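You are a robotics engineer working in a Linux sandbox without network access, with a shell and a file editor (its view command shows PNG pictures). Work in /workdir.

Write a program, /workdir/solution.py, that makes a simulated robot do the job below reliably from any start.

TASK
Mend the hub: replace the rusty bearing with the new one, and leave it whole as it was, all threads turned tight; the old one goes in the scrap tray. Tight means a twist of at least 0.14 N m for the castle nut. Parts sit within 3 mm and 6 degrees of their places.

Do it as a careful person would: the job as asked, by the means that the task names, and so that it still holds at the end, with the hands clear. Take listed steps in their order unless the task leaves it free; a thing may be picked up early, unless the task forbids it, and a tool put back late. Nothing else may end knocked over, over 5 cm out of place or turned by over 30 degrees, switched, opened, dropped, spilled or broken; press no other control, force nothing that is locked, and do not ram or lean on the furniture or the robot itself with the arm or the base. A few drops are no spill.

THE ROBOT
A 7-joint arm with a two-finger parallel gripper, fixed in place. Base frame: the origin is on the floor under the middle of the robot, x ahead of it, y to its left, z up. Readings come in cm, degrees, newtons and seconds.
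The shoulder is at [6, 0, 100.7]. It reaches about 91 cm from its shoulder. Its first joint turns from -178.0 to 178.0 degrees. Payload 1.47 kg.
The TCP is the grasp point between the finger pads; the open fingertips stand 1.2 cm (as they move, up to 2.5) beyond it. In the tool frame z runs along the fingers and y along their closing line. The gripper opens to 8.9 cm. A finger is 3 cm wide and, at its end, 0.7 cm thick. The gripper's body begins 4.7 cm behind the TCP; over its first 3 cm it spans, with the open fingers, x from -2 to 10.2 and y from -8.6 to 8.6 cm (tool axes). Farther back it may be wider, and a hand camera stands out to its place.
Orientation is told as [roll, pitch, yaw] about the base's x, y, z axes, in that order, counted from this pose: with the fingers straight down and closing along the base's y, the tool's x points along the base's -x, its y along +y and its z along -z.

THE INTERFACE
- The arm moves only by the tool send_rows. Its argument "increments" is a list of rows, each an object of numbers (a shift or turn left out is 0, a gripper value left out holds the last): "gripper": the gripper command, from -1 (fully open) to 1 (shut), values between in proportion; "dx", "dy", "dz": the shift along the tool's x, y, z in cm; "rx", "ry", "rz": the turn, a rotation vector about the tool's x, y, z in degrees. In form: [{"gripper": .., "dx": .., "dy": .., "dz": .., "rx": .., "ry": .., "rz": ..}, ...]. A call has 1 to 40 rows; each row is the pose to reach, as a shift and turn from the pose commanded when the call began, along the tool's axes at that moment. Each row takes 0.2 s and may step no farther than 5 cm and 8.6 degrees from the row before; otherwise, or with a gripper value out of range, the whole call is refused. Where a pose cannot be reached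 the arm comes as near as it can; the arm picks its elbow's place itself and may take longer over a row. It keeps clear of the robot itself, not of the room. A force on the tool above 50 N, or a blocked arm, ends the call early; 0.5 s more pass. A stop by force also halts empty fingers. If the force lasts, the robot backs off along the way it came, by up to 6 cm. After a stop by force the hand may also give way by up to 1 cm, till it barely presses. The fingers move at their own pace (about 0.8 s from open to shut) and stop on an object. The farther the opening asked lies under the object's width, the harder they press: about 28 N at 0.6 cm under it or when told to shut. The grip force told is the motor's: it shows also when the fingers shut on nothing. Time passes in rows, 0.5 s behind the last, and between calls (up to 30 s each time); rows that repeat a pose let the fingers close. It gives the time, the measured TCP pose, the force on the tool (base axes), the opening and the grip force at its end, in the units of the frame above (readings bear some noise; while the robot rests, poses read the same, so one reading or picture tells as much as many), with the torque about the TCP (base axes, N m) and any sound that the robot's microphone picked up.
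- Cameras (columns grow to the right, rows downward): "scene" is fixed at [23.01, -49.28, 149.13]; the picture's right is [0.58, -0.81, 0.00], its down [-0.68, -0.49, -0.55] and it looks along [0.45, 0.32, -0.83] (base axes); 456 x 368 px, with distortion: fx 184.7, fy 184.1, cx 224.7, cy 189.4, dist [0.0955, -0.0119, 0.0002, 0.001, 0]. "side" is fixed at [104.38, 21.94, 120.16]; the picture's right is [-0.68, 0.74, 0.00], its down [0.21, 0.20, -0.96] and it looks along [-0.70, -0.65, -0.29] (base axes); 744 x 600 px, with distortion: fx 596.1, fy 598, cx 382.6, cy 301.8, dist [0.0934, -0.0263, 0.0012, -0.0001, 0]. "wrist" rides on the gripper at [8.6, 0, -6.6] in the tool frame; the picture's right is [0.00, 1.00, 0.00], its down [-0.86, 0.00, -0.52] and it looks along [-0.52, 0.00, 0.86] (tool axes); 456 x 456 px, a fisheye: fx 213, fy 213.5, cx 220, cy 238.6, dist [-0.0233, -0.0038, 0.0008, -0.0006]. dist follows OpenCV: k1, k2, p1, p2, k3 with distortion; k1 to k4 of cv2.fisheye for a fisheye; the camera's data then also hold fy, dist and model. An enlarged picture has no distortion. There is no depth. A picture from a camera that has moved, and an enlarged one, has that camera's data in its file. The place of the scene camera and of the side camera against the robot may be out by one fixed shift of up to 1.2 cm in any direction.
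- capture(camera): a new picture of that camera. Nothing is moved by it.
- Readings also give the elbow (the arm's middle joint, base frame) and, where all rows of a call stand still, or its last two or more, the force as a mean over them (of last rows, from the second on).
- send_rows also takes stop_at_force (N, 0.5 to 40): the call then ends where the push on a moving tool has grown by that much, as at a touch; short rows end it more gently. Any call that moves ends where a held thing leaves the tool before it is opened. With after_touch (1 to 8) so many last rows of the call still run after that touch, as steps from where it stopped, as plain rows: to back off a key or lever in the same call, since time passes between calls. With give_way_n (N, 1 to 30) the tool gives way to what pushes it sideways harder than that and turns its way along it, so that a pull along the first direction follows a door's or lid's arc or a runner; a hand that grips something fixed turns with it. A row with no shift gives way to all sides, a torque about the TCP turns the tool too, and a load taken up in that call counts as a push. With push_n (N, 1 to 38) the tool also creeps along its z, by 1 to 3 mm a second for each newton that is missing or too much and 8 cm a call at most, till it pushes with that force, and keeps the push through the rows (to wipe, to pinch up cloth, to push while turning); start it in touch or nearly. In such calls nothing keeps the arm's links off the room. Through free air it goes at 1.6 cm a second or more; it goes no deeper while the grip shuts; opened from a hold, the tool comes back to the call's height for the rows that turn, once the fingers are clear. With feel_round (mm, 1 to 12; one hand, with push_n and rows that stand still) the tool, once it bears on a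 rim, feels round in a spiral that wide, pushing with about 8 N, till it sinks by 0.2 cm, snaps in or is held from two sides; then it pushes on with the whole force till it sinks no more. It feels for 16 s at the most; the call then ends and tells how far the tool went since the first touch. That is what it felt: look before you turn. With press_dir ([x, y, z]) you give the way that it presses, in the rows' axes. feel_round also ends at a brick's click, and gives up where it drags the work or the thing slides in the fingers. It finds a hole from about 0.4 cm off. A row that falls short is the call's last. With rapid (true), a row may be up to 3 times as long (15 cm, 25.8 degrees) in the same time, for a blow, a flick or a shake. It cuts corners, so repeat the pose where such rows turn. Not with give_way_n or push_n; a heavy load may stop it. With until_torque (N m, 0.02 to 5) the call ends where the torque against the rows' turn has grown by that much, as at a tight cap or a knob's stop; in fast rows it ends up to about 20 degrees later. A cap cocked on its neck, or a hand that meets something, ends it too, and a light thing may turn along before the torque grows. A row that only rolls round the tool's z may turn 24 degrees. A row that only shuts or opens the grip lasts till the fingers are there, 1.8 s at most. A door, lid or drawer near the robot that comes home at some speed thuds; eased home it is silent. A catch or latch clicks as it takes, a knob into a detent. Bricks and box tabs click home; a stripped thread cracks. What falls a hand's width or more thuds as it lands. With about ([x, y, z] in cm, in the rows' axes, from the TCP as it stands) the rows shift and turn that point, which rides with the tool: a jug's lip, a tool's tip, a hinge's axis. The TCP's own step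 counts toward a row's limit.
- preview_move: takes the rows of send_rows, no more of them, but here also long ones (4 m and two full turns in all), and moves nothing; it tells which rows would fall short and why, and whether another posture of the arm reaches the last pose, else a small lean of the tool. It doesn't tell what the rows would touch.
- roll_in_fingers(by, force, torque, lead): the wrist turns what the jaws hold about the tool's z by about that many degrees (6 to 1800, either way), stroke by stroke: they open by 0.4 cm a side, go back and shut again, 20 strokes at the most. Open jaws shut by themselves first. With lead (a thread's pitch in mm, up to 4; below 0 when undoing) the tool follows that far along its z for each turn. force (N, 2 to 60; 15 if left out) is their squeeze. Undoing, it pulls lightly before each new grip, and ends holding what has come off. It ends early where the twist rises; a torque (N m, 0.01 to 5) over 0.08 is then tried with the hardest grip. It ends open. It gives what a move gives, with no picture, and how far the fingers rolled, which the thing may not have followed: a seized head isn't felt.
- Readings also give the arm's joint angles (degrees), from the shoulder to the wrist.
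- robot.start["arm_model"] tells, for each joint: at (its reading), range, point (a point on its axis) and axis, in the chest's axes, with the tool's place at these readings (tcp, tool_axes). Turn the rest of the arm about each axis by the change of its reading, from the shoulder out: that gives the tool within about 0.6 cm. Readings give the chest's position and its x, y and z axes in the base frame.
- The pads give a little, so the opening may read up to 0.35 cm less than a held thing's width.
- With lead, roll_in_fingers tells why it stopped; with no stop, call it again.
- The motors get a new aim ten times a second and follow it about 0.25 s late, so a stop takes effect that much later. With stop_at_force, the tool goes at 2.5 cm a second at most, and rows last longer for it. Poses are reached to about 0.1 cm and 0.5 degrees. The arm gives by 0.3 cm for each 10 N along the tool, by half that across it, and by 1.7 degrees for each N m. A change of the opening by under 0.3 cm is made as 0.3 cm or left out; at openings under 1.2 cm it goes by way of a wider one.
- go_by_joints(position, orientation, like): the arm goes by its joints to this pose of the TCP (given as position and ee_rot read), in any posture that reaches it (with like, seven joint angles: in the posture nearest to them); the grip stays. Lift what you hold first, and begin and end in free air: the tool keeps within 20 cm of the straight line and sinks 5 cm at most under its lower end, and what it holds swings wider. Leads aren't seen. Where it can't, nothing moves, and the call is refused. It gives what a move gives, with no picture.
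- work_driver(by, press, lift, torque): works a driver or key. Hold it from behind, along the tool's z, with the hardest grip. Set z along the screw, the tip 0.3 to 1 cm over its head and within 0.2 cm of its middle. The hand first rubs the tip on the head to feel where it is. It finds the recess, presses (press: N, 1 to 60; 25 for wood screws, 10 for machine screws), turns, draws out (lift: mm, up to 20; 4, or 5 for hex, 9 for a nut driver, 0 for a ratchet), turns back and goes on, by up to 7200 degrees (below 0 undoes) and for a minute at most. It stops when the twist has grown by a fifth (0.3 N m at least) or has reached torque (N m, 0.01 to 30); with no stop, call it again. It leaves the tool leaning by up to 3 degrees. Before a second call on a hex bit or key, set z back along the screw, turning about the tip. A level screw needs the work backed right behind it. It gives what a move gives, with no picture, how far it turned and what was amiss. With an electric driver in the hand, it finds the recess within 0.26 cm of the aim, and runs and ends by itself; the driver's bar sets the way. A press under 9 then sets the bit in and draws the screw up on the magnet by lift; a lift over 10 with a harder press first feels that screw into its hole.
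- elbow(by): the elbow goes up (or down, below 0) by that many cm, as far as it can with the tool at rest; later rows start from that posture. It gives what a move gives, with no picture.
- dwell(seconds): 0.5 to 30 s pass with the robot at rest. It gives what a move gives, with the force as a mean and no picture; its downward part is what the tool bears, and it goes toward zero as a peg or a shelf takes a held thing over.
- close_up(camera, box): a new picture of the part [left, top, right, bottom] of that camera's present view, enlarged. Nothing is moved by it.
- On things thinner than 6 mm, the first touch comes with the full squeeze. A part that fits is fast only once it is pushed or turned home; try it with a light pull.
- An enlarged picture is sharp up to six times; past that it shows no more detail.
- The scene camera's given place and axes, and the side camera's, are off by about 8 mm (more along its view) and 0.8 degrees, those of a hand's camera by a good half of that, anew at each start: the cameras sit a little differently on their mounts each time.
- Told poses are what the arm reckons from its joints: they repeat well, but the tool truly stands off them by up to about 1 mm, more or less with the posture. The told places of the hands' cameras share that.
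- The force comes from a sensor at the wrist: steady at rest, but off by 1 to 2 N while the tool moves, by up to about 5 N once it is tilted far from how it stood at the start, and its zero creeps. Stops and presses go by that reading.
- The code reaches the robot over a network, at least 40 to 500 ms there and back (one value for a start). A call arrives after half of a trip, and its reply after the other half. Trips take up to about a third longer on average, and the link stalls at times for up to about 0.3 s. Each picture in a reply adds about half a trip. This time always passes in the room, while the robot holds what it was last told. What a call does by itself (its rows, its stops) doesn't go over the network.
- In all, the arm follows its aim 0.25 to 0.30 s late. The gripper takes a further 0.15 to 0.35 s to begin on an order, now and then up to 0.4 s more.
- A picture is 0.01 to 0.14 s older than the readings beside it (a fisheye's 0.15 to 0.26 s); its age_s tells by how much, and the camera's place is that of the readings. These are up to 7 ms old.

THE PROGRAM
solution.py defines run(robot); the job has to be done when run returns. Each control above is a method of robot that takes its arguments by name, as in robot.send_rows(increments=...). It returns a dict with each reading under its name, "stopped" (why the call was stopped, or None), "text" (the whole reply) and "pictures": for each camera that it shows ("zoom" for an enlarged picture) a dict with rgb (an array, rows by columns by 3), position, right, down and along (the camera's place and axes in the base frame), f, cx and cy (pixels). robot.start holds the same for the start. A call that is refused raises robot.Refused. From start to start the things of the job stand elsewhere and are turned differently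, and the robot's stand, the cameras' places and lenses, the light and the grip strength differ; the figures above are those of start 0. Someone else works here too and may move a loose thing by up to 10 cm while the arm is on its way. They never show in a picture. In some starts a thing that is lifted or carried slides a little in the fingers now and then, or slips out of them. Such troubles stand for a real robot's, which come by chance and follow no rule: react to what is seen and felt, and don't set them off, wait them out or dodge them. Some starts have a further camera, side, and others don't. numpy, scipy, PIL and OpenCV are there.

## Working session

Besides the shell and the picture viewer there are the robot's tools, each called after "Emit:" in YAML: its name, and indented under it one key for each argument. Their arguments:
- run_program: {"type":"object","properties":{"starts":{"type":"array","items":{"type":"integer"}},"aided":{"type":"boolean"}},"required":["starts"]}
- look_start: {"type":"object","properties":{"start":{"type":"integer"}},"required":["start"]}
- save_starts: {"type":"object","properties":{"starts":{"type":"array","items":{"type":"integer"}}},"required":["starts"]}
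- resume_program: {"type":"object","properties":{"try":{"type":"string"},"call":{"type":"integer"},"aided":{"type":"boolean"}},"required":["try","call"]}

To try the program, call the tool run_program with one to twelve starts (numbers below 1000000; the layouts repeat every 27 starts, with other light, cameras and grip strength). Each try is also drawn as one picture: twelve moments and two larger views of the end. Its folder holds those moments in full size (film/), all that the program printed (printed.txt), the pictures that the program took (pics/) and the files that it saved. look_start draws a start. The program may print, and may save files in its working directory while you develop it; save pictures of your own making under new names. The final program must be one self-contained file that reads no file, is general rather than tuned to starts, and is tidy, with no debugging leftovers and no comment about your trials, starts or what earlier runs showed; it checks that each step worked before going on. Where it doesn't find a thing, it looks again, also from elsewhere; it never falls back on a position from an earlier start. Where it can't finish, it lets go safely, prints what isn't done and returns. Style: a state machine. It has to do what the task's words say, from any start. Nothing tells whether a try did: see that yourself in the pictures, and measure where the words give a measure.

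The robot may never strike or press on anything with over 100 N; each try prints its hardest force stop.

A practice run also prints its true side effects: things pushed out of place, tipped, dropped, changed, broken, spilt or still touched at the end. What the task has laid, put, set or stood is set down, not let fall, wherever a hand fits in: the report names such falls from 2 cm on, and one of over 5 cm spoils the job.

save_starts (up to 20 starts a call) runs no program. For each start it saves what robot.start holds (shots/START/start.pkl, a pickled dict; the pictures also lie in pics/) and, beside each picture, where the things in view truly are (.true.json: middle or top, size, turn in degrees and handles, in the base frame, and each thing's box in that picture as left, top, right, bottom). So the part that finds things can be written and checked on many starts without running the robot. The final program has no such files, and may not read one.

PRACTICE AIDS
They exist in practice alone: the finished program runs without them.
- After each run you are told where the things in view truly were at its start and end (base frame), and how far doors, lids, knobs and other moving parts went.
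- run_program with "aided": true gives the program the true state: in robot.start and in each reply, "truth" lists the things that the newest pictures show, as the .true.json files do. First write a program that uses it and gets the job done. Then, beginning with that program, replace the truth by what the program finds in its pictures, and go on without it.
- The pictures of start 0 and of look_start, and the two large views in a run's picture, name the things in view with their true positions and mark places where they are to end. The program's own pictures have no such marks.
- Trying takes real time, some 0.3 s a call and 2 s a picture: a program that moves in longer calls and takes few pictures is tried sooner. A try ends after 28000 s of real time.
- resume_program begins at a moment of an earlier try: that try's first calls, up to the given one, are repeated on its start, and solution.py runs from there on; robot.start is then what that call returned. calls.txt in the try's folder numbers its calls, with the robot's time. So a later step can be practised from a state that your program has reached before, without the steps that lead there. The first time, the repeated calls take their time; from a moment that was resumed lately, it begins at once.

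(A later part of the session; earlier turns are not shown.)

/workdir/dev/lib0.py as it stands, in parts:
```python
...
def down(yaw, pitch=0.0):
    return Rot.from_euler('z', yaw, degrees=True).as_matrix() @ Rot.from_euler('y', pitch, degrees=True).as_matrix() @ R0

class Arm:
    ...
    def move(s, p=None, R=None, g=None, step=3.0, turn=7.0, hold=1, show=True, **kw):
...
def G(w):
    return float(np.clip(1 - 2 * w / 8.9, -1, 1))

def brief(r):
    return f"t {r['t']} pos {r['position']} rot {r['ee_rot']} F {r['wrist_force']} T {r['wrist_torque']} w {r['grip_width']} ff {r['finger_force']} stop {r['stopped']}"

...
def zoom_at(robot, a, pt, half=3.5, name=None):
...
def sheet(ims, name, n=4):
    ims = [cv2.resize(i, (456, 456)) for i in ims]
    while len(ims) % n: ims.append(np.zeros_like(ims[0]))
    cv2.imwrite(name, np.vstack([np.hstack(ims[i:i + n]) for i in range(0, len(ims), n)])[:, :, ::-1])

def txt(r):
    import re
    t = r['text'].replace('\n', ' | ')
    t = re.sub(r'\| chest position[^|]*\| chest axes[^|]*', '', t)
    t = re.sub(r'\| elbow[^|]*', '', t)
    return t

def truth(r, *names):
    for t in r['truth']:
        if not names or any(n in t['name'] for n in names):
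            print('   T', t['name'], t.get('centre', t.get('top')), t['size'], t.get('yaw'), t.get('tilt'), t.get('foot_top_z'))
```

```bash
cd /workdir; sed -e 's/| joint angles.*//' runs/007_start8/printed.txt | cut -c1-260 | head -34; tail -32 runs/007_start8/calls.txt | tr '\n' ';'
```

```text
MOVE [63.   20.02 92.77] {} -> t: 298.9 | position: [63.08, 19.98, 92.76] | ee_rot: [0.3, -0.7, 19.4] | wrist_force: [-0.2, -0.5, -0.2] | wrist_torque: [0.07, -0.05, 0.01] | grip_width: 2.4 | finger_force: 27.7 
MOVE [63. 20. 93.] {} -> t: 302.2 | position: [63.03, 19.97, 93.0] | ee_rot: [0.1, -0.1, -59.9] | wrist_force: [-0.2, -0.5, -0.4] | wrist_torque: [0.06, -0.06, 0.01] | grip_width: 2.4 | finger_force: 28.3 
   T castle nut [63.0, 20.0, 91.0] [2.4, 2.8, 1.6] 90.0 1 [90.2, 91.8]
MOVE [51. 24. 93.] {} -> t: 304.4 | position: [51.0, 23.95, 92.95] | ee_rot: [-0.2, 0.0, -59.9] | wrist_force: [-0.3, -0.7, -0.6] | wrist_torque: [0.1, -0.05, 0.01] | grip_width: 2.4 | finger_force: 27.6 
MOVE [51. 24. 78.] {} -> t: 306.3 | position: [50.95, 23.99, 77.97] | ee_rot: [-0.2, 0.0, -59.8] | wrist_force: [-0.1, -0.7, -0.1] | wrist_torque: [0.1, -0.02, 0.0] | grip_width: 2.4 | finger_force: 27.7 
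MOVE [51. 24. 75.] {'stop_at_force': 3} -> t: 309.3 | position: [51.0, 23.92, 76.82] | ee_rot: [-0.2, 0.0, -59.8] | wrist_force: [-0.3, -0.5, 0.2] | wrist_torque: [0.08, -0.07, 0.02] | grip_width: 2.4 | finger_force: 27.5 
MOVE [51.   23.92 76.82] {} -> t: 311.5 | position: [51.0, 23.92, 76.83] | ee_rot: [-0.2, 0.0, -59.8] | wrist_force: [-0.3, -0.9, 0.3] | mean force: [-0.35, -0.77, 0.34] | wrist_torque: [0.12, -0.05, 0.02] | grip_width: 4.04 | finger_force: 0.1 
   T castle nut [51.0, 24.0, 74.8] [2.4, 2.8, 1.6] 90.0 0 [74.0, 75.6]
MOVE [51. 24. 93.] {} -> t: 313.9 | position: [50.97, 23.96, 93.04] | ee_rot: [0.0, 0.0, -59.9] | wrist_force: [-0.4, -0.7, 0.0] | wrist_torque: [0.11, -0.06, 0.0] | grip_width: 4.04 | finger_force: 0.0 
MOVE [63. 20. 93.] {} -> t: 316.4 | position: [62.97, 19.96, 93.0] | ee_rot: [0.0, 0.0, -59.9] | wrist_force: [-0.5, -0.7, 0.2] | mean force: [-0.1, -0.55, 0.27] | wrist_torque: [0.09, -0.08, 0.01] | grip_width: 0.0 | finger_force: 20.7 
MOVE [63.  20.  90.5] {} -> t: 317.8 | position: [62.92, 20.02, 90.52] | ee_rot: [0.0, 0.0, -59.8] | wrist_force: [-0.2, -0.8, 0.1] | wrist_torque: [0.1, -0.05, 0.01] | grip_width: 0.0 | finger_force: 20.4 
MOVE [63. 20. 88.] {'stop_at_force': 3} -> t: 321.0 | position: [63.01, 20.02, 89.42] | ee_rot: [0.0, 0.0, -59.9] | wrist_force: [-0.6, -0.7, 0.7] | wrist_torque: [0.08, -0.04, 0.02] | grip_width: 0.0 | finger_force: 20.5 
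MOVE [63. 20. 93.] {} -> t: 323.5 | position: [62.96, 19.94, 92.98] | ee_rot: [0.0, 0.1, -90.3] | wrist_force: [-0.2, -0.8, 0.2] | mean force: [-0.24, -0.74, 0.15] | wrist_torque: [0.12, -0.03, 0.01] | grip_width: 7.0 | finger_force: 0.1 
MOVE [63.  20.  82.5] {} -> t: 326.9 | position: [62.94, 19.93, 82.44] | ee_rot: [0.0, 0.0, -90.3] | wrist_force: [-0.1, -0.9, 0.4] | wrist_torque: [0.12, -0.03, 0.01] | grip_width: 7.0 | finger_force: 0.2 
MOVE [63.  20.  82.5] {} -> t: 329.2 | position: [62.92, 19.95, 82.47] | ee_rot: [0.1, 0.1, -90.3] | wrist_force: [0.1, -0.4, 0.2] | mean force: [-0.1, -0.52, 0.35] | wrist_torque: [0.05, 0.0, 0.02] | grip_width: 5.28 | finger_force: 27.3 
   T new bearing [48.8, 1.0, 74.8] [4.6, 4.6, 1.6] 144.0 0 [74.0, 75.6]
   T flanged hub body [62.9, 20.0, 80.6] [12.4, 12.4, 6.5] -90.0 0 [77.4, 83.9]
   T outer bearing [63.0, 20.0, 84.0] [4.0, 4.0, 1.7] -90.0 0 [83.2, 84.9]
   T spindle washer [63.0, 20.0, 85.0] [3.9, 3.7, 0.3] -90.0 0 [84.9, 85.2]
   T toothed lock washer [63.0, 20.0, 85.3] [3.2, 3.0, 0.2] -90.0 0 [85.2, 85.4]
MOVE [63.  20.  83.5] {'stop_at_force': 25} -> t: 331.2 | position: [62.99, 20.02, 83.3] | ee_rot: [0.0, 0.1, -90.3] | wrist_force: [-0.3, -0.8, -5.9] | wrist_torque: [0.11, -0.04, 0.01] | grip_width: 5.28 | finger_force: 27.5 
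t: 332.4 | position: [63.0, 20.02, 83.29] | ee_rot: [0.0, 0.1, -90.3] | wrist_force: [-0.3, -0.5, -6.2] | mean force: [-0.23, -0.6, -6.11] | wrist_torque: [0.07, -0.05, 0.01] | grip_width: 5.28 | finger_force: 27.3 
   T new bearing [48.8, 1.0, 74.8] [4.6, 4.6, 1.6] 144.0 0 [74.0, 75.6]
   T flanged hub body [63.0, 20.0, 81.5] [12.4, 12.4, 6.5] -90.0 0 [78.2, 84.7]
   T outer bearing [63.0, 20.0, 84.9] [4.0, 4.0, 1.7] -90.0 0 [84.0, 85.7]
   T spindle washer [63.0, 20.0, 85.9] [3.9, 3.7, 0.3] -90.0 0 [85.7, 86.0]
   T toothed lock washer [63.0, 20.0, 86.1] [3.2, 3.0, 0.2] -90.0 0 [86.0, 86.2]
MOVE [63. 20. 86.] {'stop_at_force': 25} -> t: 335.4 | position: [62.98, 19.96, 86.0] | ee_rot: [0.3, 0.2, -90.2] | wrist_force: [-0.2, -0.3, -5.8] | wrist_torque: [0.04, -0.03, 0.01] | grip_width: 5.36 | finger_force: 28.1 
t: 336.5 | position: [62.98, 19.96, 86.0] | ee_rot: [0.3, 0.2, -90.2] | wrist_force: [-0.3, -0.7, -6.0] | mean force: [-0.25, -0.56, -5.88] | wrist_torque: [0.1, -0.06, 0.01] | grip_width: 5.36 | finger_force: 28.4 
   T new bearing [48.8, 1.0, 74.8] [4.6, 4.6, 1.6] 144.0 0 [74.0, 75.6]
   T flanged hub body [63.0, 19.9, 81.6] [12.4, 12.4, 6.5] -90.0 0 [78.4, 84.9]
   T outer bearing [63.0, 20.0, 85.0] [4.0, 4.0, 1.7] -89.0 0 [84.2, 85.9]
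   T spindle washer [63.0, 20.0, 86.0] [3.9, 3.7, 0.3] -89.0 0 [85.9, 86.2]
   T toothed lock washer [63.0, 20.0, 86.3] [3.2, 3.0, 0.2] -89.0 0 [86.2, 86.4]
46 278.4 s close_up;47 296.8 s roll_in_fingers;48 298.9 s send_rows;49 302.2 s send_rows;50 302.4 s close_up;51 304.4 s send_rows;52 306.3 s send_rows;53 309.3 s send_rows;54 311.5 s send_rows;55 311.7 s close_up;56 313.9 s send_rows;57 316.4 s send_rows;58 316.6 s close_up;59 317.8 s send_rows;60 321.0 s send_rows;61 323.5 s send_rows;62 323.7 s close_up;63 326.9 s send_rows;64 329.2 s send_rows;65 329.4 s close_up;66 331.2 s send_rows;67 332.4 s dwell;68 332.6 s close_up;69 335.4 s send_rows;70 336.5 s dwell;71 336.7 s close_up;72 340.5 s send_rows;73 341.7 s dwell;74 341.9 s close_up;75 345.7 s send_rows;76 346.9 s dwell;77 347.1 s close_up;
```

```bash
cd /workdir; cat dev/lib0.py > solution.py; cat >> solution.py <<'EOF'

def run(robot):
    a = Arm(robot)
    a.g = 1
    ims=[]
    for z in np.arange(83.5, 88.1, 0.3):
        r=a.move([63, 20, z], step=0.3, hold=2, show=False); print(brief(r))
        r = zoom_at(robot, a, [63,20,z+1]); ims.append(r['pictures']['zoom']['rgb']); truth(r,'hub','outer','lock')
    sheet(ims[::2],'s.png')
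EOF
```

```text
(no output)
```

Emit:
resume_program:
  try: "007_start8"
  call: 66
  aided: true

```text
start 8: the program ran to its end; ended at 357 s after 32 calls; force stops 0; side effects: th hub is still touched; picture: runs/008_start8/film.png
truly, at the start (base frame, cm): new bearing middle [48.8, 1.0, 74.8], turned 144.0 degrees; flanged hub body middle [63.0, 20.0, 80.6], turned -90.0 degrees; dust cap middle [63.0, 20.0, 85.5], turned -90.0 degrees; scrap top [64.8, -10.7, 74.4], turned -63.0 degrees; copper head gasket middle [41.0, 44.0, 74.1], turned -80.0 degrees; finned cylinder middle [37.0, 10.0, 77.3], turned 0.0 degrees
truly, at the end (base frame, cm): new bearing middle [48.8, 1.0, 74.8], turned 144.0 degrees; flanged hub body middle [63.0, 19.9, 86.3], turned -90.0 degrees; outer bearing middle [63.1, 19.9, 89.7], turned -90.0 degrees; spindle washer middle [63.1, 19.9, 90.7], turned -90.0 degrees; toothed lock washer middle [63.1, 19.9, 90.9], turned -90.0 degrees; castle nut middle [51.0, 24.0, 74.8], turned 90.0 degrees; dust cap middle [63.0, 36.0, 76.2], turned -90.0 degrees; rusty bearing middle [63.0, 20.0, 78.2], turned -90.0 degrees; scrap top [64.8, -10.7, 74.4], turned -63.0 degrees; leaflet middle [87.2, 7.8, 87.3], turned -90.0 degrees; finned cylinder middle [37.0, 10.0, 77.3], turned 0.0 degrees; scrap tray middle [64.8, -10.7, 75.5], turned -63.0 degrees; copper head gasket middle [41.0, 44.0, 74.1], turned -80.0 degrees
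63.03, 19.91, 86.3] rot [0.0, 0.1, -90.3] F [-0.2, -1.0, -6.0] T [0.14, -0.04, 0.01] w 5.28 ff 28.6 stop None
   T flanged hub body [63.0, 19.9, 84.5] [12.4, 12.4, 6.5] -90.0 0 [81.2, 87.7]
   T outer bearing [63.1, 19.9, 87.9] [4.0, 4.0, 1.7] -90.0 0 [87.0, 88.7]
   T toothed lock washer [63.1, 20.0, 89.1] [3.2, 3.0, 0.2] -90.0 0 [89.0, 89.2]
t 348.7 pos [63.04, 19.9, 86.62] rot [0.0, 0.1, -90.3] F [-0.3, -0.5, -6.0] T [0.06, -0.06, 0.01] w 5.28 ff 27.7 stop None
   T flanged hub body [63.0, 19.9, 84.8] [12.4, 12.4, 6.5] -90.0 0 [81.5, 88.0]
   T outer bearing [63.1, 19.9, 88.2] [4.0, 4.0, 1.7] -90.0 0 [87.3, 89.0]
   T toothed lock washer [63.1, 19.9, 89.4] [3.2, 3.0, 0.2] -90.0 0 [89.3, 89.5]
t 350.4 pos [63.0, 19.89, 86.9] rot [0.0, 0.1, -90.3] F [-0.3, -0.7, -5.8] T [0.1, -0.06, 0.01] w 5.28 ff 28.1 stop None
   T flanged hub body [63.0, 19.9, 85.1] [12.4, 12.4, 6.5] -90.0 0 [81.8, 88.3]
   T outer bearing [63.1, 19.9, 88.5] [4.0, 4.0, 1.7] -90.0 0 [87.6, 89.3]
   T toothed lock washer [63.1, 19.9, 89.7] [3.2, 3.0, 0.2] -90.0 0 [89.6, 89.8]
t 351.9 pos [63.07, 19.9, 87.24] rot [0.0, 0.1, -90.3] F [-0.1, -0.4, -6.2] T [0.05, -0.02, 0.02] w 5.28 ff 28.4 stop None
   T flanged hub body [63.0, 19.9, 85.4] [12.4, 12.4, 6.5] -90.0 0 [82.2, 88.7]
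   T outer bearing [63.1, 19.9, 88.8] [4.0, 4.0, 1.7] -90.0 0 [88.0, 89.7]
   T toothed lock washer [63.1, 19.9, 90.1] [3.2, 3.0, 0.2] -90.0 0 [90.0, 90.2]
t 353.6 pos [63.03, 19.87, 87.56] rot [0.0, 0.1, -90.3] F [-0.3, -0.8, -6.0] T [0.11, -0.05, 0.01] w 5.28 ff 27.3 stop None
   T flanged hub body [63.0, 19.9, 85.7] [12.4, 12.4, 6.5] -90.0 0 [82.5, 89.0]
   T outer bearing [63.1, 19.9, 89.1] [4.0, 4.0, 1.7] -90.0 0 [88.3, 90.0]
   T toothed lock washer [63.1, 19.9, 90.4] [3.2, 3.0, 0.2] -90.0 0 [90.3, 90.5]
t 355.2 pos [63.04, 19.88, 87.81] rot [0.0, 0.1, -90.3] F [-0.3, -0.8, -6.0] T [0.11, -0.06, 0.01] w 5.28 ff 27.8 stop None
   T flanged hub body [63.0, 19.9, 86.0] [12.4, 12.4, 6.5] -90.0 0 [82.7, 89.2]
   T outer bearing [63.1, 19.9, 89.4] [4.0, 4.0, 1.7] -90.0 0 [88.5, 90.2]
   T toothed lock washer [63.1, 19.9, 90.6] [3.2, 3.0, 0.2] -90.0 0 [90.5, 90.7]
t 356.8 pos [63.03, 19.89, 88.11] rot [0.0, 0.1, -90.3] F [-0.3, -0.9, -5.7] T [0.13, -0.06, 0.0] w 5.28 ff 27.7 stop None
   T flanged hub body [63.0, 19.9, 86.3] [12.4, 12.4, 6.5] -90.0 0 [83.0, 89.5]
   T outer bearing [63.1, 19.9, 89.7] [4.0, 4.0, 1.7] -90.0 0 [88.8, 90.5]
   T toothed lock washer [63.1, 19.9, 90.9] [3.2, 3.0, 0.2] -90.0 0 [90.8, 91.0]
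```

```bash
cd /workdir; cat runs/008_start8/printed.txt | grep -v outer
```

```text
t 332.5 pos [63.0, 19.92, 83.49] rot [0.0, 0.1, -90.3] F [-0.3, -0.6, -5.8] T [0.08, -0.06, 0.01] w 5.28 ff 28.3 stop None
   T flanged hub body [63.0, 19.9, 81.7] [12.4, 12.4, 6.5] -90.0 0 [78.4, 84.9]
   T toothed lock washer [63.0, 20.0, 86.3] [3.2, 3.0, 0.2] -90.0 0 [86.2, 86.4]
t 334.1 pos [62.99, 19.91, 83.77] rot [0.0, 0.1, -90.3] F [-0.3, -0.7, -6.1] T [0.11, -0.05, 0.01] w 5.28 ff 28.0 stop None
   T flanged hub body [63.0, 19.9, 81.9] [12.4, 12.4, 6.5] -90.0 0 [78.7, 85.2]
   T toothed lock washer [63.0, 20.0, 86.6] [3.2, 3.0, 0.2] -90.0 0 [86.5, 86.7]
t 335.9 pos [62.99, 19.9, 84.07] rot [0.0, 0.1, -90.3] F [-0.2, -0.5, -5.9] T [0.08, -0.04, 0.0] w 5.28 ff 27.8 stop None
   T flanged hub body [63.0, 19.9, 82.2] [12.4, 12.4, 6.5] -90.0 0 [79.0, 85.5]
   T toothed lock washer [63.0, 20.0, 86.9] [3.2, 3.0, 0.2] -90.0 0 [86.8, 87.0]
t 337.5 pos [63.03, 19.92, 84.61] rot [0.0, 0.1, -90.3] F [-0.3, -0.7, -5.4] T [0.1, -0.07, 0.0] w 5.28 ff 27.7 stop None
   T flanged hub body [63.0, 19.9, 82.7] [12.4, 12.4, 6.5] -90.0 0 [79.4, 85.9]
   T toothed lock washer [63.1, 20.0, 87.3] [3.2, 3.0, 0.2] -90.0 0 [87.2, 87.4]
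t 339.1 pos [63.04, 19.93, 84.83] rot [0.0, 0.1, -90.3] F [0.0, -0.8, -5.8] T [0.11, -0.01, 0.01] w 5.28 ff 28.0 stop None
   T flanged hub body [63.0, 19.9, 83.0] [12.4, 12.4, 6.5] -90.0 0 [79.7, 86.3]
   T toothed lock washer [63.1, 20.0, 87.6] [3.2, 3.0, 0.2] -90.0 0 [87.5, 87.8]
t 340.6 pos [63.04, 19.92, 85.11] rot [0.0, 0.1, -90.3] F [-0.4, -0.8, -5.6] T [0.11, -0.06, 0.01] w 5.28 ff 27.4 stop None
   T flanged hub body [63.0, 19.9, 83.3] [12.4, 12.4, 6.5] -90.0 0 [80.0, 86.5]
   T toothed lock washer [63.1, 20.0, 87.9] [3.2, 3.0, 0.2] -90.0 0 [87.8, 88.0]
t 342.2 pos [63.02, 19.91, 85.41] rot [0.0, 0.1, -90.3] F [-0.2, -0.7, -6.1] T [0.09, -0.04, 0.01] w 5.28 ff 27.0 stop None
   T flanged hub body [63.0, 19.9, 83.6] [12.4, 12.4, 6.5] -90.0 0 [80.3, 86.8]
   T toothed lock washer [63.1, 20.0, 88.2] [3.2, 3.0, 0.2] -90.0 0 [88.1, 88.3]
t 343.9 pos [63.05, 19.92, 85.73] rot [0.0, 0.1, -90.3] F [0.0, -0.7, -5.7] T [0.09, 0.0, 0.0] w 5.28 ff 27.9 stop None
   T flanged hub body [63.0, 19.9, 83.9] [12.4, 12.4, 6.5] -90.0 0 [80.7, 87.2]
   T toothed lock washer [63.1, 20.0, 88.6] [3.2, 3.0, 0.2] -90.0 0 [88.5, 88.7]
t 345.5 pos [63.05, 19.92, 86.03] rot [0.0, 0.1, -90.3] F [-0.2, -0.5, -6.0] T [0.06, -0.03, 0.01] w 5.28 ff 27.6 stop None
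   T flanged hub body [63.0, 19.9, 84.2] [12.4, 12.4, 6.5] -90.0 0 [81.0, 87.5]
   T toothed lock washer [63.1, 20.0, 88.9] [3.2, 3.0, 0.2] -90.0 0 [88.8, 89.0]
t 347.0 pos [63.03, 19.91, 86.3] rot [0.0, 0.1, -90.3] F [-0.2, -1.0, -6.0] T [0.14, -0.04, 0.01] w 5.28 ff 28.6 stop None
   T flanged hub body [63.0, 19.9, 84.5] [12.4, 12.4, 6.5] -90.0 0 [81.2, 87.7]
   T toothed lock washer [63.1, 20.0, 89.1] [3.2, 3.0, 0.2] -90.0 0 [89.0, 89.2]
t 348.7 pos [63.04, 19.9, 86.62] rot [0.0, 0.1, -90.3] F [-0.3, -0.5, -6.0] T [0.06, -0.06, 0.01] w 5.28 ff 27.7 stop None
   T flanged hub body [63.0, 19.9, 84.8] [12.4, 12.4, 6.5] -90.0 0 [81.5, 88.0]
   T toothed lock washer [63.1, 19.9, 89.4] [3.2, 3.0, 0.2] -90.0 0 [89.3, 89.5]
t 350.4 pos [63.0, 19.89, 86.9] rot [0.0, 0.1, -90.3] F [-0.3, -0.7, -5.8] T [0.1, -0.06, 0.01] w 5.28 ff 28.1 stop None
   T flanged hub body [63.0, 19.9, 85.1] [12.4, 12.4, 6.5] -90.0 0 [81.8, 88.3]
   T toothed lock washer [63.1, 19.9, 89.7] [3.2, 3.0, 0.2] -90.0 0 [89.6, 89.8]
t 351.9 pos [63.07, 19.9, 87.24] rot [0.0, 0.1, -90.3] F [-0.1, -0.4, -6.2] T [0.05, -0.02, 0.02] w 5.28 ff 28.4 stop None
   T flanged hub body [63.0, 19.9, 85.4] [12.4, 12.4, 6.5] -90.0 0 [82.2, 88.7]
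   T toothed lock washer [63.1, 19.9, 90.1] [3.2, 3.0, 0.2] -90.0 0 [90.0, 90.2]
t 353.6 pos [63.03, 19.87, 87.56] rot [0.0, 0.1, -90.3] F [-0.3, -0.8, -6.0] T [0.11, -0.05, 0.01] w 5.28 ff 27.3 stop None
   T flanged hub body [63.0, 19.9, 85.7] [12.4, 12.4, 6.5] -90.0 0 [82.5, 89.0]
   T toothed lock washer [63.1, 19.9, 90.4] [3.2, 3.0, 0.2] -90.0 0 [90.3, 90.5]
t 355.2 pos [63.04, 19.88, 87.81] rot [0.0, 0.1, -90.3] F [-0.3, -0.8, -6.0] T [0.11, -0.06, 0.01] w 5.28 ff 27.8 stop None
   T flanged hub body [63.0, 19.9, 86.0] [12.4, 12.4, 6.5] -90.0 0 [82.7, 89.2]
   T toothed lock washer [63.1, 19.9, 90.6] [3.2, 3.0, 0.2] -90.0 0 [90.5, 90.7]
t 356.8 pos [63.03, 19.89, 88.11] rot [0.0, 0.1, -90.3] F [-0.3, -0.9, -5.7] T [0.13, -0.06, 0.0] w 5.28 ff 27.7 stop None
   T flanged hub body [63.0, 19.9, 86.3] [12.4, 12.4, 6.5] -90.0 0 [83.0, 89.5]
   T toothed lock washer [63.1, 19.9, 90.9] [3.2, 3.0, 0.2] -90.0 0 [90.8, 91.0]
```

```bash
cd /workdir; cat dev/lib0.py > solution.py; cat >> solution.py <<'EOF'

def run(robot):
    a = Arm(robot)
    a.g = 1
    a.p = np.array([63,20,83.5]); a.R = down(-90)
    ims=[]
    for z in (86, 86, 90, 94):
        a.move([63, 20, z], step=0.3, stop_at_force=4)
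        r = robot.dwell(seconds=0.5); print(txt(r))
        r = zoom_at(robot, a, [63,20,z+1]); ims.append(r['pictures']['zoom']['rgb']); truth(r,'hub','outer','wash')
    sheet(ims,'s.png')
EOF
```

```text
(no output)
```

Emit:
resume_program:
  try: "007_start8"
  call: 68
  aided: true

```text
start 8: the program crashed; ended at 347 s after 12 calls; force stops 0; side effects: th washer is still touched; th lock is still touched; picture: runs/009_start8/film.png
truly, at the start (base frame, cm): new bearing middle [48.8, 1.0, 74.8], turned 144.0 degrees; flanged hub body middle [63.0, 20.0, 80.6], turned -90.0 degrees; dust cap middle [63.0, 20.0, 85.5], turned -90.0 degrees; scrap top [64.8, -10.7, 74.4], turned -63.0 degrees; copper head gasket middle [41.0, 44.0, 74.1], turned -80.0 degrees; finned cylinder middle [37.0, 10.0, 77.3], turned 0.0 degrees
truly, at the end (base frame, cm): new bearing middle [48.8, 1.0, 74.8], turned 144.0 degrees; flanged hub body middle [63.1, 20.1, 80.6], turned -88.0 degrees; outer bearing middle [63.0, 20.0, 84.0], turned -90.0 degrees; spindle washer middle [63.9, 19.9, 86.8], turned -91.0 degrees; toothed lock washer middle [64.1, 19.9, 86.9], turned -91.0 degrees; castle nut middle [51.0, 24.0, 74.8], turned 90.0 degrees; dust cap middle [63.0, 36.0, 76.2], turned -90.0 degrees; scrap top [64.8, -10.7, 74.4], turned -63.0 degrees; leaflet middle [87.2, 7.8, 87.3], turned -90.0 degrees; finned cylinder middle [37.0, 10.0, 77.3], turned 0.0 degrees; scrap tray middle [64.8, -10.7, 75.5], turned -63.0 degrees; copper head gasket middle [41.0, 44.0, 74.1], turned -80.0 degrees
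force: [-0.3, -0.8, 0.2] | wrist_torque: [0.11, -0.06, 0.01] | grip_width: 5.36 | finger_force: 0.0 | joint angles: [4.5, 30.8, 18.7, 88.9, -10.7, 61.9, -63.9] | joints allow a turn about the tool's z of: [270.0, -130.0] | stopped in row 13: the force on the tool changed by as much as was asked; the commanded pose now lies on the row's line, as far along as the tool got
t: 343.9 | position: [63.55, 19.91, 89.84] | ee_rot: [1.1, 0.3, -90.4] | wrist_force: [9.4, 1.0, 3.3] | mean force: [0.55, -0.7, 1.7] | wrist_torque: [0.12, -0.43, 0.01] | grip_width: 0.64 | finger_force: 27.8 | joint angles: [4.5, 30.5, 18.6, 88.7, -10.8, 61.4, -63.9] 
   T flanged hub body [63.1, 20.1, 80.6] [12.4, 12.4, 6.5] -88.0 0 [77.4, 83.9]
   T outer bearing [63.0, 20.0, 84.0] [4.0, 4.0, 1.7] -90.0 0 [83.2, 84.9]
   T spindle washer [63.7, 19.9, 86.7] [3.9, 3.7, 0.3] -91.0 80 [84.9, 88.6]
   T toothed lock washer [64.0, 19.9, 86.8] [3.2, 3.0, 0.2] -91.0 79 [85.3, 88.3]
MOVE [63. 20. 94.] {'stop_at_force': 4} -> t: 345.4 | position: [63.82, 19.85, 89.91] | ee_rot: [1.9, 0.4, -90.5] | wrist_force: [3.7, -0.6, -0.3] | wrist_torque: [0.11, -0.17, 0.02] | grip_width: 0.52 | finger_force: 28.0 | joint angles: [4.4, 30.4, 18.5, 89.0, -11.0, 60.4, -63.8] | joints allow a turn about the tool's z of: [270.0, -120.0] | stopped in row 3: the force on the tool changed by as much as was asked; the commanded pose now lies on the row's line, as far along as the tool got
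t: 346.6 | position: [63.83, 19.85, 89.92] | ee_rot: [2.0, 0.4, -90.5] | wrist_force: [4.1, -0.7, -0.4] | mean force: [4.0, -0.52, -0.4] | wrist_torque: [0.14, -0.18, 0.01] | grip_width: 0.52 | finger_force: 27.2 | joint angles: [4.4, 30.3, 18.5, 89.0, -11.0, 60.4, -63.8] 
Traceback (most recent call last):
  File "solution.py", line 94, in run
    r = zoom_at(robot, a, [63,20,z+1]); ims.append(r['pictures']['zoom']['rgb']); truth(r,'hub','outer','wash')
  File "solution.py", line 66, in zoom_at
    r = robot.close_up(camera='wrist', box=[int(u - h), int(v - h), int(u + h), int(v + h)])
Refused: 499 is not a number from 0 to 456
```

```bash
cd /workdir; cat runs/009_start8/printed.txt | sed -e 's/| joint angles[^|]*//' | head -12
```

```text
MOVE [63. 20. 86.] {'stop_at_force': 4} -> t: 335.4 | position: [62.98, 19.98, 86.0] | ee_rot: [0.0, 0.1, -90.3] | wrist_force: [-0.3, -0.6, -5.8] | wrist_torque: [0.08, -0.06, 0.0] | grip_width: 5.28 | finger_force: 27.9 | joints allow a turn about the tool's z of: [270.0, -130.0] 
t: 336.5 | position: [62.97, 19.98, 85.98] | ee_rot: [0.0, 0.1, -90.3] | wrist_force: [-0.3, -0.8, -5.9] | mean force: [-0.31, -0.61, -5.83] | wrist_torque: [0.11, -0.06, 0.0] | grip_width: 5.28 | finger_force: 27.5 
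   T flanged hub body [63.0, 20.0, 84.1] [12.4, 12.4, 6.5] -90.0 0 [80.9, 87.4]
   T outer bearing [63.0, 20.0, 87.5] [4.0, 4.0, 1.7] -90.0 0 [86.7, 88.4]
   T spindle washer [63.0, 20.0, 88.5] [3.9, 3.7, 0.3] -90.0 0 [88.4, 88.7]
   T toothed lock washer [63.0, 20.0, 88.8] [3.2, 3.0, 0.2] -90.0 0 [88.7, 88.9]
MOVE [63. 20. 86.] {'stop_at_force': 4} -> t: 337.9 | position: [62.97, 19.98, 85.98] | ee_rot: [0.0, 0.1, -90.3] | wrist_force: [-0.3, -0.6, -5.7] | mean force: [-0.3, -0.63, -5.84] | wrist_torque: [0.08, -0.05, 0.0] | grip_width: 5.28 | finger_force: 28.1 | joints allow a turn about the tool's z of: [270.0, -130.0] 
t: 339.1 | position: [62.97, 19.98, 85.98] | ee_rot: [0.0, 0.1, -90.3] | wrist_force: [-0.2, -0.8, -5.7] | mean force: [-0.3, -0.64, -5.77] | wrist_torque: [0.11, -0.04, 0.0] | grip_width: 5.28 | finger_force: 27.9 
   T flanged hub body [63.0, 20.0, 84.1] [12.4, 12.4, 6.5] -90.0 0 [80.9, 87.4]
   T outer bearing [63.0, 20.0, 87.5] [4.0, 4.0, 1.7] -90.0 0 [86.7, 88.4]
   T spindle washer [63.0, 20.0, 88.5] [3.9, 3.7, 0.3] -90.0 0 [88.4, 88.7]
   T toothed lock washer [63.0, 20.0, 88.8] [3.2, 3.0, 0.2] -90.0 0 [88.7, 88.9]
```

```bash
cd /workdir; cat runs/009_start8/printed.txt | sed -e 's/| joint angles[^|]*//' | sed -n 13,20p; cat runs/009_start8/calls.txt | tail -14
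```

```text
MOVE [63. 20. 90.] {'stop_at_force': 4} -> t: 342.7 | position: [63.05, 20.0, 89.34] | ee_rot: [0.1, 0.1, -90.3] | wrist_force: [-0.3, -0.8, 0.2] | wrist_torque: [0.11, -0.06, 0.01] | grip_width: 5.36 | finger_force: 0.0 | joints allow a turn about the tool's z of: [270.0, -130.0] | stopped in row 13: the force on the tool changed by as much as was asked; the commanded pose now lies on the row's line, as far along as the tool got
t: 343.9 | position: [63.55, 19.91, 89.84] | ee_rot: [1.1, 0.3, -90.4] | wrist_force: [9.4, 1.0, 3.3] | mean force: [0.55, -0.7, 1.7] | wrist_torque: [0.12, -0.43, 0.01] | grip_width: 0.64 | finger_force: 27.8 
   T flanged hub body [63.1, 20.1, 80.6] [12.4, 12.4, 6.5] -88.0 0 [77.4, 83.9]
   T outer bearing [63.0, 20.0, 84.0] [4.0, 4.0, 1.7] -90.0 0 [83.2, 84.9]
   T spindle washer [63.7, 19.9, 86.7] [3.9, 3.7, 0.3] -91.0 80 [84.9, 88.6]
   T toothed lock washer [64.0, 19.9, 86.8] [3.2, 3.0, 0.2] -91.0 79 [85.3, 88.3]
MOVE [63. 20. 94.] {'stop_at_force': 4} -> t: 345.4 | position: [63.82, 19.85, 89.91] | ee_rot: [1.9, 0.4, -90.5] | wrist_force: [3.7, -0.6, -0.3] | wrist_torque: [0.11, -0.17, 0.02] | grip_width: 0.52 | finger_force: 28.0 | joints allow a turn about the tool's z of: [270.0, -120.0] | stopped in row 3: the force on the tool changed by as much as was asked; the commanded pose now lies on the row's line, as far along as the tool got
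t: 346.6 | position: [63.83, 19.85, 89.92] | ee_rot: [2.0, 0.4, -90.5] | wrist_force: [4.1, -0.7, -0.4] | mean force: [4.0, -0.52, -0.4] | wrist_torque: [0.14, -0.18, 0.01] | grip_width: 0.52 | finger_force: 27.2 
66 331.2 s send_rows
67 332.4 s dwell
68 332.6 s close_up
69 335.4 s send_rows
70 336.5 s dwell
71 336.7 s close_up
72 337.9 s send_rows
73 339.1 s dwell
74 339.3 s close_up
75 342.7 s send_rows
76 343.9 s dwell
77 344.1 s close_up
78 345.4 s send_rows
79 346.6 s dwell
```

```bash
cd /workdir; python3 - <<'EOF'
s=open('dev/lib0.py').read()
s=s.replace("    r = robot.close_up(camera='wrist', box=[int(u - h), int(v - h), int(u + h), int(v + h)])","    h = min(h, 200); u = np.clip(u, h, 456 - h); v = np.clip(v, h, 456 - h)\n    r = robot.close_up(camera='wrist', box=[int(u - h), int(v - h), int(u + h), int(v + h)])")
s=s.replace("    t = re.sub(r'\\| elbow[^|]*', '', t)","    t = re.sub(r'\\| (elbow|joint angles|joints allow)[^|]*', '', t)\n    t = t.replace(\"the force on the tool changed by as much as was asked; the commanded pose now lies on the row's line, as far along as the tool got\", 'TOUCH')")
s+='''
def zoom_cam(robot, a, cam, pt, half=8):
    P = CAMS[cam]
    d = np.array(pt) - P['position']
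    x, y, z = d @ P['right'], d @ P['down'], d @ P['along']
    u, v = P['cx'] + P['f'] * x / z, P['cy'] + P['f'] * y / z
    h = P['f'] * half / z
    return robot.close_up(camera=cam, box=[int(u - h), int(v - h), int(u + h), int(v + h)])
CAMS = {}
'''
open('dev/lib0.py','w').write(s)
EOF
cat dev/lib0.py > solution.py; cat >> solution.py <<'EOF'

def run(robot):
    a = Arm(robot)
    a.g = 1
    CAMS['scene']=robot.capture(camera='scene')['pictures']['scene']
    Y=-90
    ims=[]
    def Z(pt, half=3.5):
        r = zoom_at(robot, a, pt, half); ims.append(r['pictures']['zoom']['rgb']); return r
    a.move([63, 20, 93.5], down(Y), step=1)
    r=zoom_cam(robot,a,'scene',[63,20,84],12); ims.append(r['pictures']['zoom']['rgb'])
    a.move([75-12, 48, 93.5], step=2)
    a.move([63, 48, 81], step=2)
    a.move([63, 48, 77], step=0.12, stop_at_force=8)
    a.move(g=G(7), hold=4)
    truth(Z([63,48,80]),'hub','outer','wash')
    a.move([63, 48, 95], step=2)
    Y=-40
    a.move([63, 20, 92], down(Y))
    truth(Z([63,20,81],6),'rusty')
    a.move(np.array([63, 20, 84])+down(Y)@[7,0,0]+[0,0,8], down(Y,-30))
    a.move(np.array([63, 20, 84])+down(Y)@[7,0,0], down(Y,-30))
    truth(Z([63,20,81],8),'rusty')
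    truth(Z([63,20,78],3),'rusty')
    truth(Z([63,20,85],3),'rusty')
    a.move(a.p+[0,0,10])
    a.move([48.8, 1, 90], down(Y), g=-1)
    a.move([48.8, 1, 80], down(Y))
    truth(Z([48.8,1,75],3),'new')
    a.move([48.8, 1, 79], down(Y,-35))
    truth(Z([48.8,1,75],3),'new')
    a.move([48.8, 1, 92], down(Y))
    a.move([63, 20, 92], down(Y), g=G(6))
    sheet(ims,'s.png')
EOF
```

```text
(no output)
```

Emit:
resume_program:
  try: "008_start8"
  call: 97
  aided: true

```text
start 8: the program ran to its end; ended at 400 s after 24 calls; force stops 1, the hardest at 50 N; side effects: none; picture: runs/010_start8/film.png
truly, at the start (base frame, cm): new bearing middle [48.8, 1.0, 74.8], turned 144.0 degrees; flanged hub body middle [63.0, 20.0, 80.6], turned -90.0 degrees; dust cap middle [63.0, 20.0, 85.5], turned -90.0 degrees; scrap top [64.8, -10.7, 74.4], turned -63.0 degrees; copper head gasket middle [41.0, 44.0, 74.1], turned -80.0 degrees; finned cylinder middle [37.0, 10.0, 77.3], turned 0.0 degrees
truly, at the end (base frame, cm): new bearing middle [48.8, 1.0, 74.8], turned 144.0 degrees; flanged hub body middle [63.1, 20.0, 80.6], turned -90.0 degrees; outer bearing middle [63.0, 20.0, 84.0], turned -96.0 degrees; spindle washer middle [63.0, 19.9, 85.0], turned -90.0 degrees; toothed lock washer middle [63.0, 20.0, 85.3], turned -93.0 degrees; castle nut middle [51.0, 24.0, 74.8], turned 90.0 degrees; dust cap middle [63.0, 36.0, 76.2], turned -90.0 degrees; scrap top [64.8, -10.7, 74.4], turned -63.0 degrees; leaflet middle [87.2, 7.8, 87.3], turned -90.0 degrees; finned cylinder middle [37.0, 10.0, 77.3], turned 0.0 degrees; scrap tray middle [64.8, -10.7, 75.5], turned -63.0 degrees; copper head gasket middle [41.0, 44.0, 74.1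], turned -80.0 degrees
78.2] [4.6, 4.6, 1.6] -90.0 0 [77.4, 79.0]
MOVE [57.64 24.5  92.  ] {} -> t: 384.6 | position: [57.53, 17.81, 91.59] | ee_rot: [0.2, -30.1, -40.1] | wrist_force: [0.0, -0.8, -0.2] | wrist_torque: [0.09, -0.01, 0.04] | grip_width: 7.0 | finger_force: 0.1 
MOVE [57.64 24.5  84.  ] {} -> t: 386.3 | position: [57.44, 17.89, 83.8] | ee_rot: [0.4, -30.1, -40.2] | wrist_force: [-1.0, -1.3, 2.6] | wrist_torque: [0.15, -0.1, 0.07] | grip_width: 7.08 | finger_force: 0.1 | stops so far: 1, the hardest at 50 N | stopped in row 4: the force on the tool passed its limit at 50 N (the readings are from after the stop); the commanded pose is now the measured one
   T rusty bearing [63.0, 20.0, 78.2] [4.6, 4.6, 1.6] -90.0 0 [77.4, 79.0]
   T rusty bearing [63.0, 20.0, 78.2] [4.6, 4.6, 1.6] -90.0 0 [77.4, 79.0]
   T rusty bearing [63.0, 20.0, 78.2] [4.6, 4.6, 1.6] -90.0 0 [77.4, 79.0]
MOVE [57.44 17.89 93.8 ] {} -> t: 388.8 | position: [57.32, 17.93, 93.66] | ee_rot: [0.1, -30.0, -40.1] | wrist_force: [-0.1, -0.7, 0.0] | wrist_torque: [0.09, -0.02, 0.05] | grip_width: 7.0 | finger_force: 0.1 | stops so far: 1, the hardest at 50 N
MOVE [48.8  1.  90. ] {} -> t: 391.1 | position: [48.75, 0.99, 89.93] | ee_rot: [-0.2, -0.1, -39.9] | wrist_force: [-0.1, -0.6, 0.0] | wrist_torque: [0.08, -0.03, 0.0] | grip_width: 8.88 | finger_force: 0.0 | stops so far: 1, the hardest at 50 N
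MOVE [48.8  1.  80. ] {} -> t: 392.8 | position: [48.67, 0.97, 79.96] | ee_rot: [-0.3, -0.1, -39.9] | wrist_force: [-0.3, -0.6, 0.4] | wrist_torque: [0.08, -0.05, 0.01] | grip_width: 8.88 | finger_force: 0.0 | stops so far: 1, the hardest at 50 N
   T new bearing [48.8, 1.0, 74.8] [4.6, 4.6, 1.6] 144.0 0 [74.0, 75.6]
MOVE [48.8  1.  79. ] {} -> t: 395.1 | position: [48.55, 0.61, 79.81] | ee_rot: [4.4, -30.2, -45.0] | wrist_force: [-3.0, -8.5, 27.9] | wrist_torque: [2.09, 2.57, 1.1] | grip_width: 8.88 | finger_force: 0.1 | stops so far: 1, the hardest at 50 N
   T new bearing [48.8, 1.0, 74.8] [4.6, 4.6, 1.6] 144.0 0 [74.0, 75.6]
MOVE [48.8  1.  92. ] {} -> t: 397.4 | position: [48.77, 1.02, 91.96] | ee_rot: [-0.1, 0.1, -40.0] | wrist_force: [-0.1, -0.4, 0.3] | wrist_torque: [0.06, -0.03, 0.01] | grip_width: 8.88 | finger_force: 0.0 | stops so far: 1, the hardest at 50 N
MOVE [63. 20. 92.] {} -> t: 399.9 | position: [62.93, 20.02, 91.82] | ee_rot: [-0.1, 0.1, -40.0] | wrist_force: [-0.1, -0.7, 0.0] | wrist_torque: [0.09, -0.04, 0.0] | grip_width: 6.0 | finger_force: 0.1 | stops so far: 1, the hardest at 50 N
```

```bash
cd /workdir; cat runs/010_start8/printed.txt | cut -c1-230 | head -14; tail -3 runs/010_start8/calls.txt
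```

```text
MOVE [63.  20.  93.5] {} -> t: 358.8 | position: [62.99, 20.02, 92.03] | ee_rot: [0.1, 0.2, -89.9] | wrist_force: [-0.2, -0.7, 0.4] | wrist_torque: [0.1, -0.04, 0.01] | grip_width: 0.0 | finger_force: 17.1 | stopped in row 5: the 
MOVE [63.  48.  93.5] {} -> t: 362.4 | position: [62.83, 41.29, 93.09] | ee_rot: [0.0, 0.2, -89.8] | wrist_force: [-0.2, -0.8, 0.3] | wrist_torque: [0.11, -0.05, 0.02] | grip_width: 0.0 | finger_force: 20.7 | out of reach, approac
MOVE [63. 48. 81.] {} -> t: 364.7 | position: [62.86, 41.31, 80.57] | ee_rot: [0.0, 0.2, -89.9] | wrist_force: [0.0, -0.7, 0.1] | wrist_torque: [0.1, -0.03, 0.0] | grip_width: 0.0 | finger_force: 20.9 
MOVE [63. 48. 77.] {'stop_at_force': 8} -> t: 372.4 | position: [62.86, 41.28, 76.63] | ee_rot: [0.0, 0.2, -89.9] | wrist_force: [0.2, -0.7, 0.3] | wrist_torque: [0.1, 0.03, -0.01] | grip_width: 0.0 | finger_force: 20.7 
MOVE [63. 48. 77.] {} -> t: 374.9 | position: [62.84, 41.3, 76.63] | ee_rot: [0.0, 0.2, -89.9] | wrist_force: [0.0, -0.4, 0.2] | mean force: [0.0, -0.61, 0.2] | wrist_torque: [0.06, -0.02, 0.01] | grip_width: 7.0 | finger_force: 0
   T flanged hub body [63.0, 20.0, 80.6] [12.4, 12.4, 6.5] -90.0 0 [77.4, 83.9]
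   T outer bearing [63.0, 20.0, 84.0] [4.0, 4.0, 1.7] -96.0 0 [83.2, 84.9]
   T spindle washer [63.0, 20.0, 85.0] [3.9, 3.7, 0.3] -94.0 0 [84.9, 85.2]
   T toothed lock washer [63.0, 20.0, 85.3] [3.2, 3.0, 0.2] -96.0 0 [85.2, 85.4]
MOVE [63. 48. 95.] {} -> t: 379.4 | position: [62.63, 41.23, 94.64] | ee_rot: [0.5, 0.8, -89.8] | wrist_force: [-0.3, -0.8, 0.2] | wrist_torque: [0.11, -0.04, 0.0] | grip_width: 7.0 | finger_force: 0.0 
MOVE [63. 20. 92.] {} -> t: 382.4 | position: [62.88, 13.28, 91.62] | ee_rot: [-0.1, -0.1, -40.1] | wrist_force: [-0.3, -0.6, 0.3] | wrist_torque: [0.08, -0.06, 0.01] | grip_width: 7.0 | finger_force: 0.0 
   T rusty bearing [63.0, 20.0, 78.2] [4.6, 4.6, 1.6] -90.0 0 [77.4, 79.0]
MOVE [57.64 24.5  92.  ] {} -> t: 384.6 | position: [57.53, 17.81, 91.59] | ee_rot: [0.2, -30.1, -40.1] | wrist_force: [0.0, -0.8, -0.2] | wrist_torque: [0.09, -0.01, 0.04] | grip_width: 7.0 | finger_force: 0.1 
MOVE [57.64 24.5  84.  ] {} -> t: 386.3 | position: [57.44, 17.89, 83.8] | ee_rot: [0.4, -30.1, -40.2] | wrist_force: [-1.0, -1.3, 2.6] | wrist_torque: [0.15, -0.1, 0.07] | grip_width: 7.08 | finger_force: 0.1 | stops so far: 1, t
119 395.3 s close_up
120 397.4 s send_rows
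121 399.9 s send_rows
```

```bash
cd /workdir; head -2 runs/010_start8/printed.txt; cat dev/lib0.py > solution.py; cat >> solution.py <<'EOF'

def run(robot):
    a = Arm(robot)
    a.g = G(7)
    Y=-90
    a.move([63, 20, 82.5], down(Y), step=1, show=False)
    for k in range(14):
        a.move(g=1, hold=4, show=False)
        for z in (85.5, 88.5, 85.5, 82.5):
            r=a.move([63, 20, z], down(Y), step=0.5, show=False)
            r2=zoom_at(robot,a,[63,20,z]) if z==82.5 or r['stopped'] else None
            print(k, z, brief(r), [ (t['centre'],t['tilt']) for t in r2['truth'] if 'hub' in t['name']] if r2 else '')
            if r['stopped']: break
        a.move(g=G(7), hold=3, show=False)
        a.move([63, 20, 82.5], down(Y), step=1, show=False)
EOF
```

```text
MOVE [63.  20.  93.5] {} -> t: 358.8 | position: [62.99, 20.02, 92.03] | ee_rot: [0.1, 0.2, -89.9] | wrist_force: [-0.2, -0.7, 0.4] | wrist_torque: [0.1, -0.04, 0.01] | grip_width: 0.0 | finger_force: 17.1 | stopped in row 5: the held thing left the tool; the commanded pose is now the measured one
MOVE [63.  48.  93.5] {} -> t: 362.4 | position: [62.83, 41.29, 93.09] | ee_rot: [0.0, 0.2, -89.8] | wrist_force: [-0.2, -0.8, 0.3] | wrist_torque: [0.11, -0.05, 0.02] | grip_width: 0.0 | finger_force: 20.7 | out of reach, approached as far as the arm can: row 12 (row 12: the arm is stretched; short by 1.1 cm and 0.0 degrees) 
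```

Emit:
resume_program:
  try: "007_start8"
  call: 63
  aided: true

```text
start 8: the program ran to its end; ended at 528 s after 111 calls; force stops 0; side effects: none; picture: runs/011_start8/film.png
truly, at the start (base frame, cm): new bearing middle [48.8, 1.0, 74.8], turned 144.0 degrees; flanged hub body middle [63.0, 20.0, 80.6], turned -90.0 degrees; dust cap middle [63.0, 20.0, 85.5], turned -90.0 degrees; scrap top [64.8, -10.7, 74.4], turned -63.0 degrees; copper head gasket middle [41.0, 44.0, 74.1], turned -80.0 degrees; finned cylinder middle [37.0, 10.0, 77.3], turned 0.0 degrees
truly, at the end (base frame, cm): new bearing middle [48.8, 1.0, 74.8], turned 144.0 degrees; flanged hub body middle [63.1, 20.0, 80.6], turned -90.0 degrees; outer bearing middle [63.1, 20.0, 84.0], turned -102.0 degrees; spindle washer middle [63.1, 20.0, 85.0], turned -102.0 degrees; toothed lock washer middle [63.0, 20.0, 85.3], turned -103.0 degrees; castle nut middle [51.0, 24.0, 74.8], turned 90.0 degrees; dust cap middle [63.0, 36.0, 76.2], turned -90.0 degrees; scrap top [64.8, -10.7, 74.4], turned -63.0 degrees; leaflet middle [87.2, 7.8, 87.3], turned -90.0 degrees; finned cylinder middle [37.0, 10.0, 77.3], turned 0.0 degrees; scrap tray middle [64.8, -10.7, 75.5], turned -63.0 degrees; copper head gasket middle [41.0, 44.0, 74.1], turned -80.0 degrees
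 0.02, 0.0] w 5.32 ff 27.6 stop None 
9 85.5 t 463.9 pos [63.06, 19.98, 85.44] rot [0.1, 0.1, -89.9] F [0.1, -0.7, -5.5] T [0.1, 0.02, 0.01] w 5.32 ff 28.0 stop None 
9 82.5 t 466.2 pos [63.07, 20.0, 82.49] rot [0.1, 0.1, -89.9] F [0.1, -0.7, -4.5] T [0.08, 0.06, 0.01] w 5.32 ff 27.8 stop None [([63.1, 20.0, 80.6], 0)]
10 85.5 t 474.2 pos [63.03, 20.0, 85.43] rot [0.1, 0.1, -89.9] F [0.5, -0.7, -5.8] T [0.09, 0.06, 0.01] w 5.32 ff 28.2 stop None 
10 88.5 t 476.3 pos [63.07, 19.97, 88.5] rot [0.1, 0.1, -89.9] F [0.2, -0.7, -5.9] T [0.1, 0.02, 0.0] w 5.32 ff 27.7 stop None 
10 85.5 t 478.4 pos [63.08, 19.96, 85.48] rot [0.0, 0.1, -89.9] F [0.2, -0.8, -5.9] T [0.11, 0.02, 0.01] w 5.32 ff 27.9 stop None 
10 82.5 t 480.5 pos [63.06, 19.99, 82.5] rot [0.0, 0.1, -89.9] F [0.2, -0.5, -4.0] T [0.09, 0.09, 0.01] w 5.32 ff 28.0 stop None [([63.1, 20.0, 80.6], 0)]
11 85.5 t 488.1 pos [63.05, 19.97, 85.5] rot [0.0, 0.1, -89.9] F [0.2, -0.6, -6.0] T [0.08, 0.02, 0.0] w 5.32 ff 28.0 stop None 
11 88.5 t 490.2 pos [63.08, 19.99, 88.48] rot [0.0, 0.1, -89.9] F [0.4, -0.9, -6.0] T [0.13, 0.04, 0.0] w 5.32 ff 28.1 stop None 
11 85.5 t 492.3 pos [63.07, 19.97, 85.41] rot [0.0, 0.1, -89.9] F [0.1, -0.8, -5.9] T [0.12, 0.0, 0.0] w 5.32 ff 27.7 stop None 
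11 82.5 t 494.4 pos [63.13, 19.99, 83.22] rot [0.1, 0.2, -89.9] F [-5.2, -3.0, 6.1] T [0.1, 0.18, 0.01] w 5.32 ff 27.9 stop None [([63.1, 20.0, 80.7], 0)]
12 85.5 t 503.3 pos [63.08, 19.96, 85.54] rot [0.0, 0.1, -89.9] F [0.3, -0.8, -5.4] T [0.11, 0.04, 0.01] w 5.32 ff 27.7 stop None 
12 88.5 t 505.4 pos [63.05, 20.0, 88.45] rot [0.0, 0.1, -89.9] F [0.4, -0.9, -5.8] T [0.11, 0.06, 0.01] w 5.32 ff 27.4 stop None 
12 85.5 t 507.5 pos [63.07, 19.97, 85.47] rot [0.0, 0.1, -89.9] F [0.6, -0.8, -5.9] T [0.11, 0.06, 0.01] w 5.32 ff 27.6 stop None 
12 82.5 t 509.6 pos [63.14, 20.03, 83.23] rot [0.0, 0.1, -89.9] F [-4.6, -2.9, 6.1] T [0.07, 0.23, 0.02] w 5.32 ff 27.7 stop None [([63.1, 20.0, 80.6], 0)]
13 85.5 t 517.8 pos [63.08, 19.95, 85.45] rot [0.0, 0.1, -89.9] F [0.2, -0.5, -6.0] T [0.06, 0.01, 0.01] w 5.32 ff 28.3 stop None 
13 88.5 t 519.9 pos [63.1, 20.01, 88.49] rot [0.0, 0.1, -89.9] F [0.3, -0.6, -5.9] T [0.09, 0.03, 0.0] w 5.32 ff 28.1 stop None 
13 85.5 t 522.0 pos [63.04, 19.98, 85.48] rot [0.0, 0.1, -89.9] F [0.1, -0.9, -5.6] T [0.13, 0.0, 0.0] w 5.32 ff 27.8 stop None 
13 82.5 t 524.2 pos [63.14, 20.02, 83.22] rot [0.0, 0.1, -89.9] F [-5.0, -3.4, 6.3] T [0.14, 0.26, 0.0] w 5.32 ff 27.8 stop None [([63.1, 20.0, 80.6], 0)]
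```

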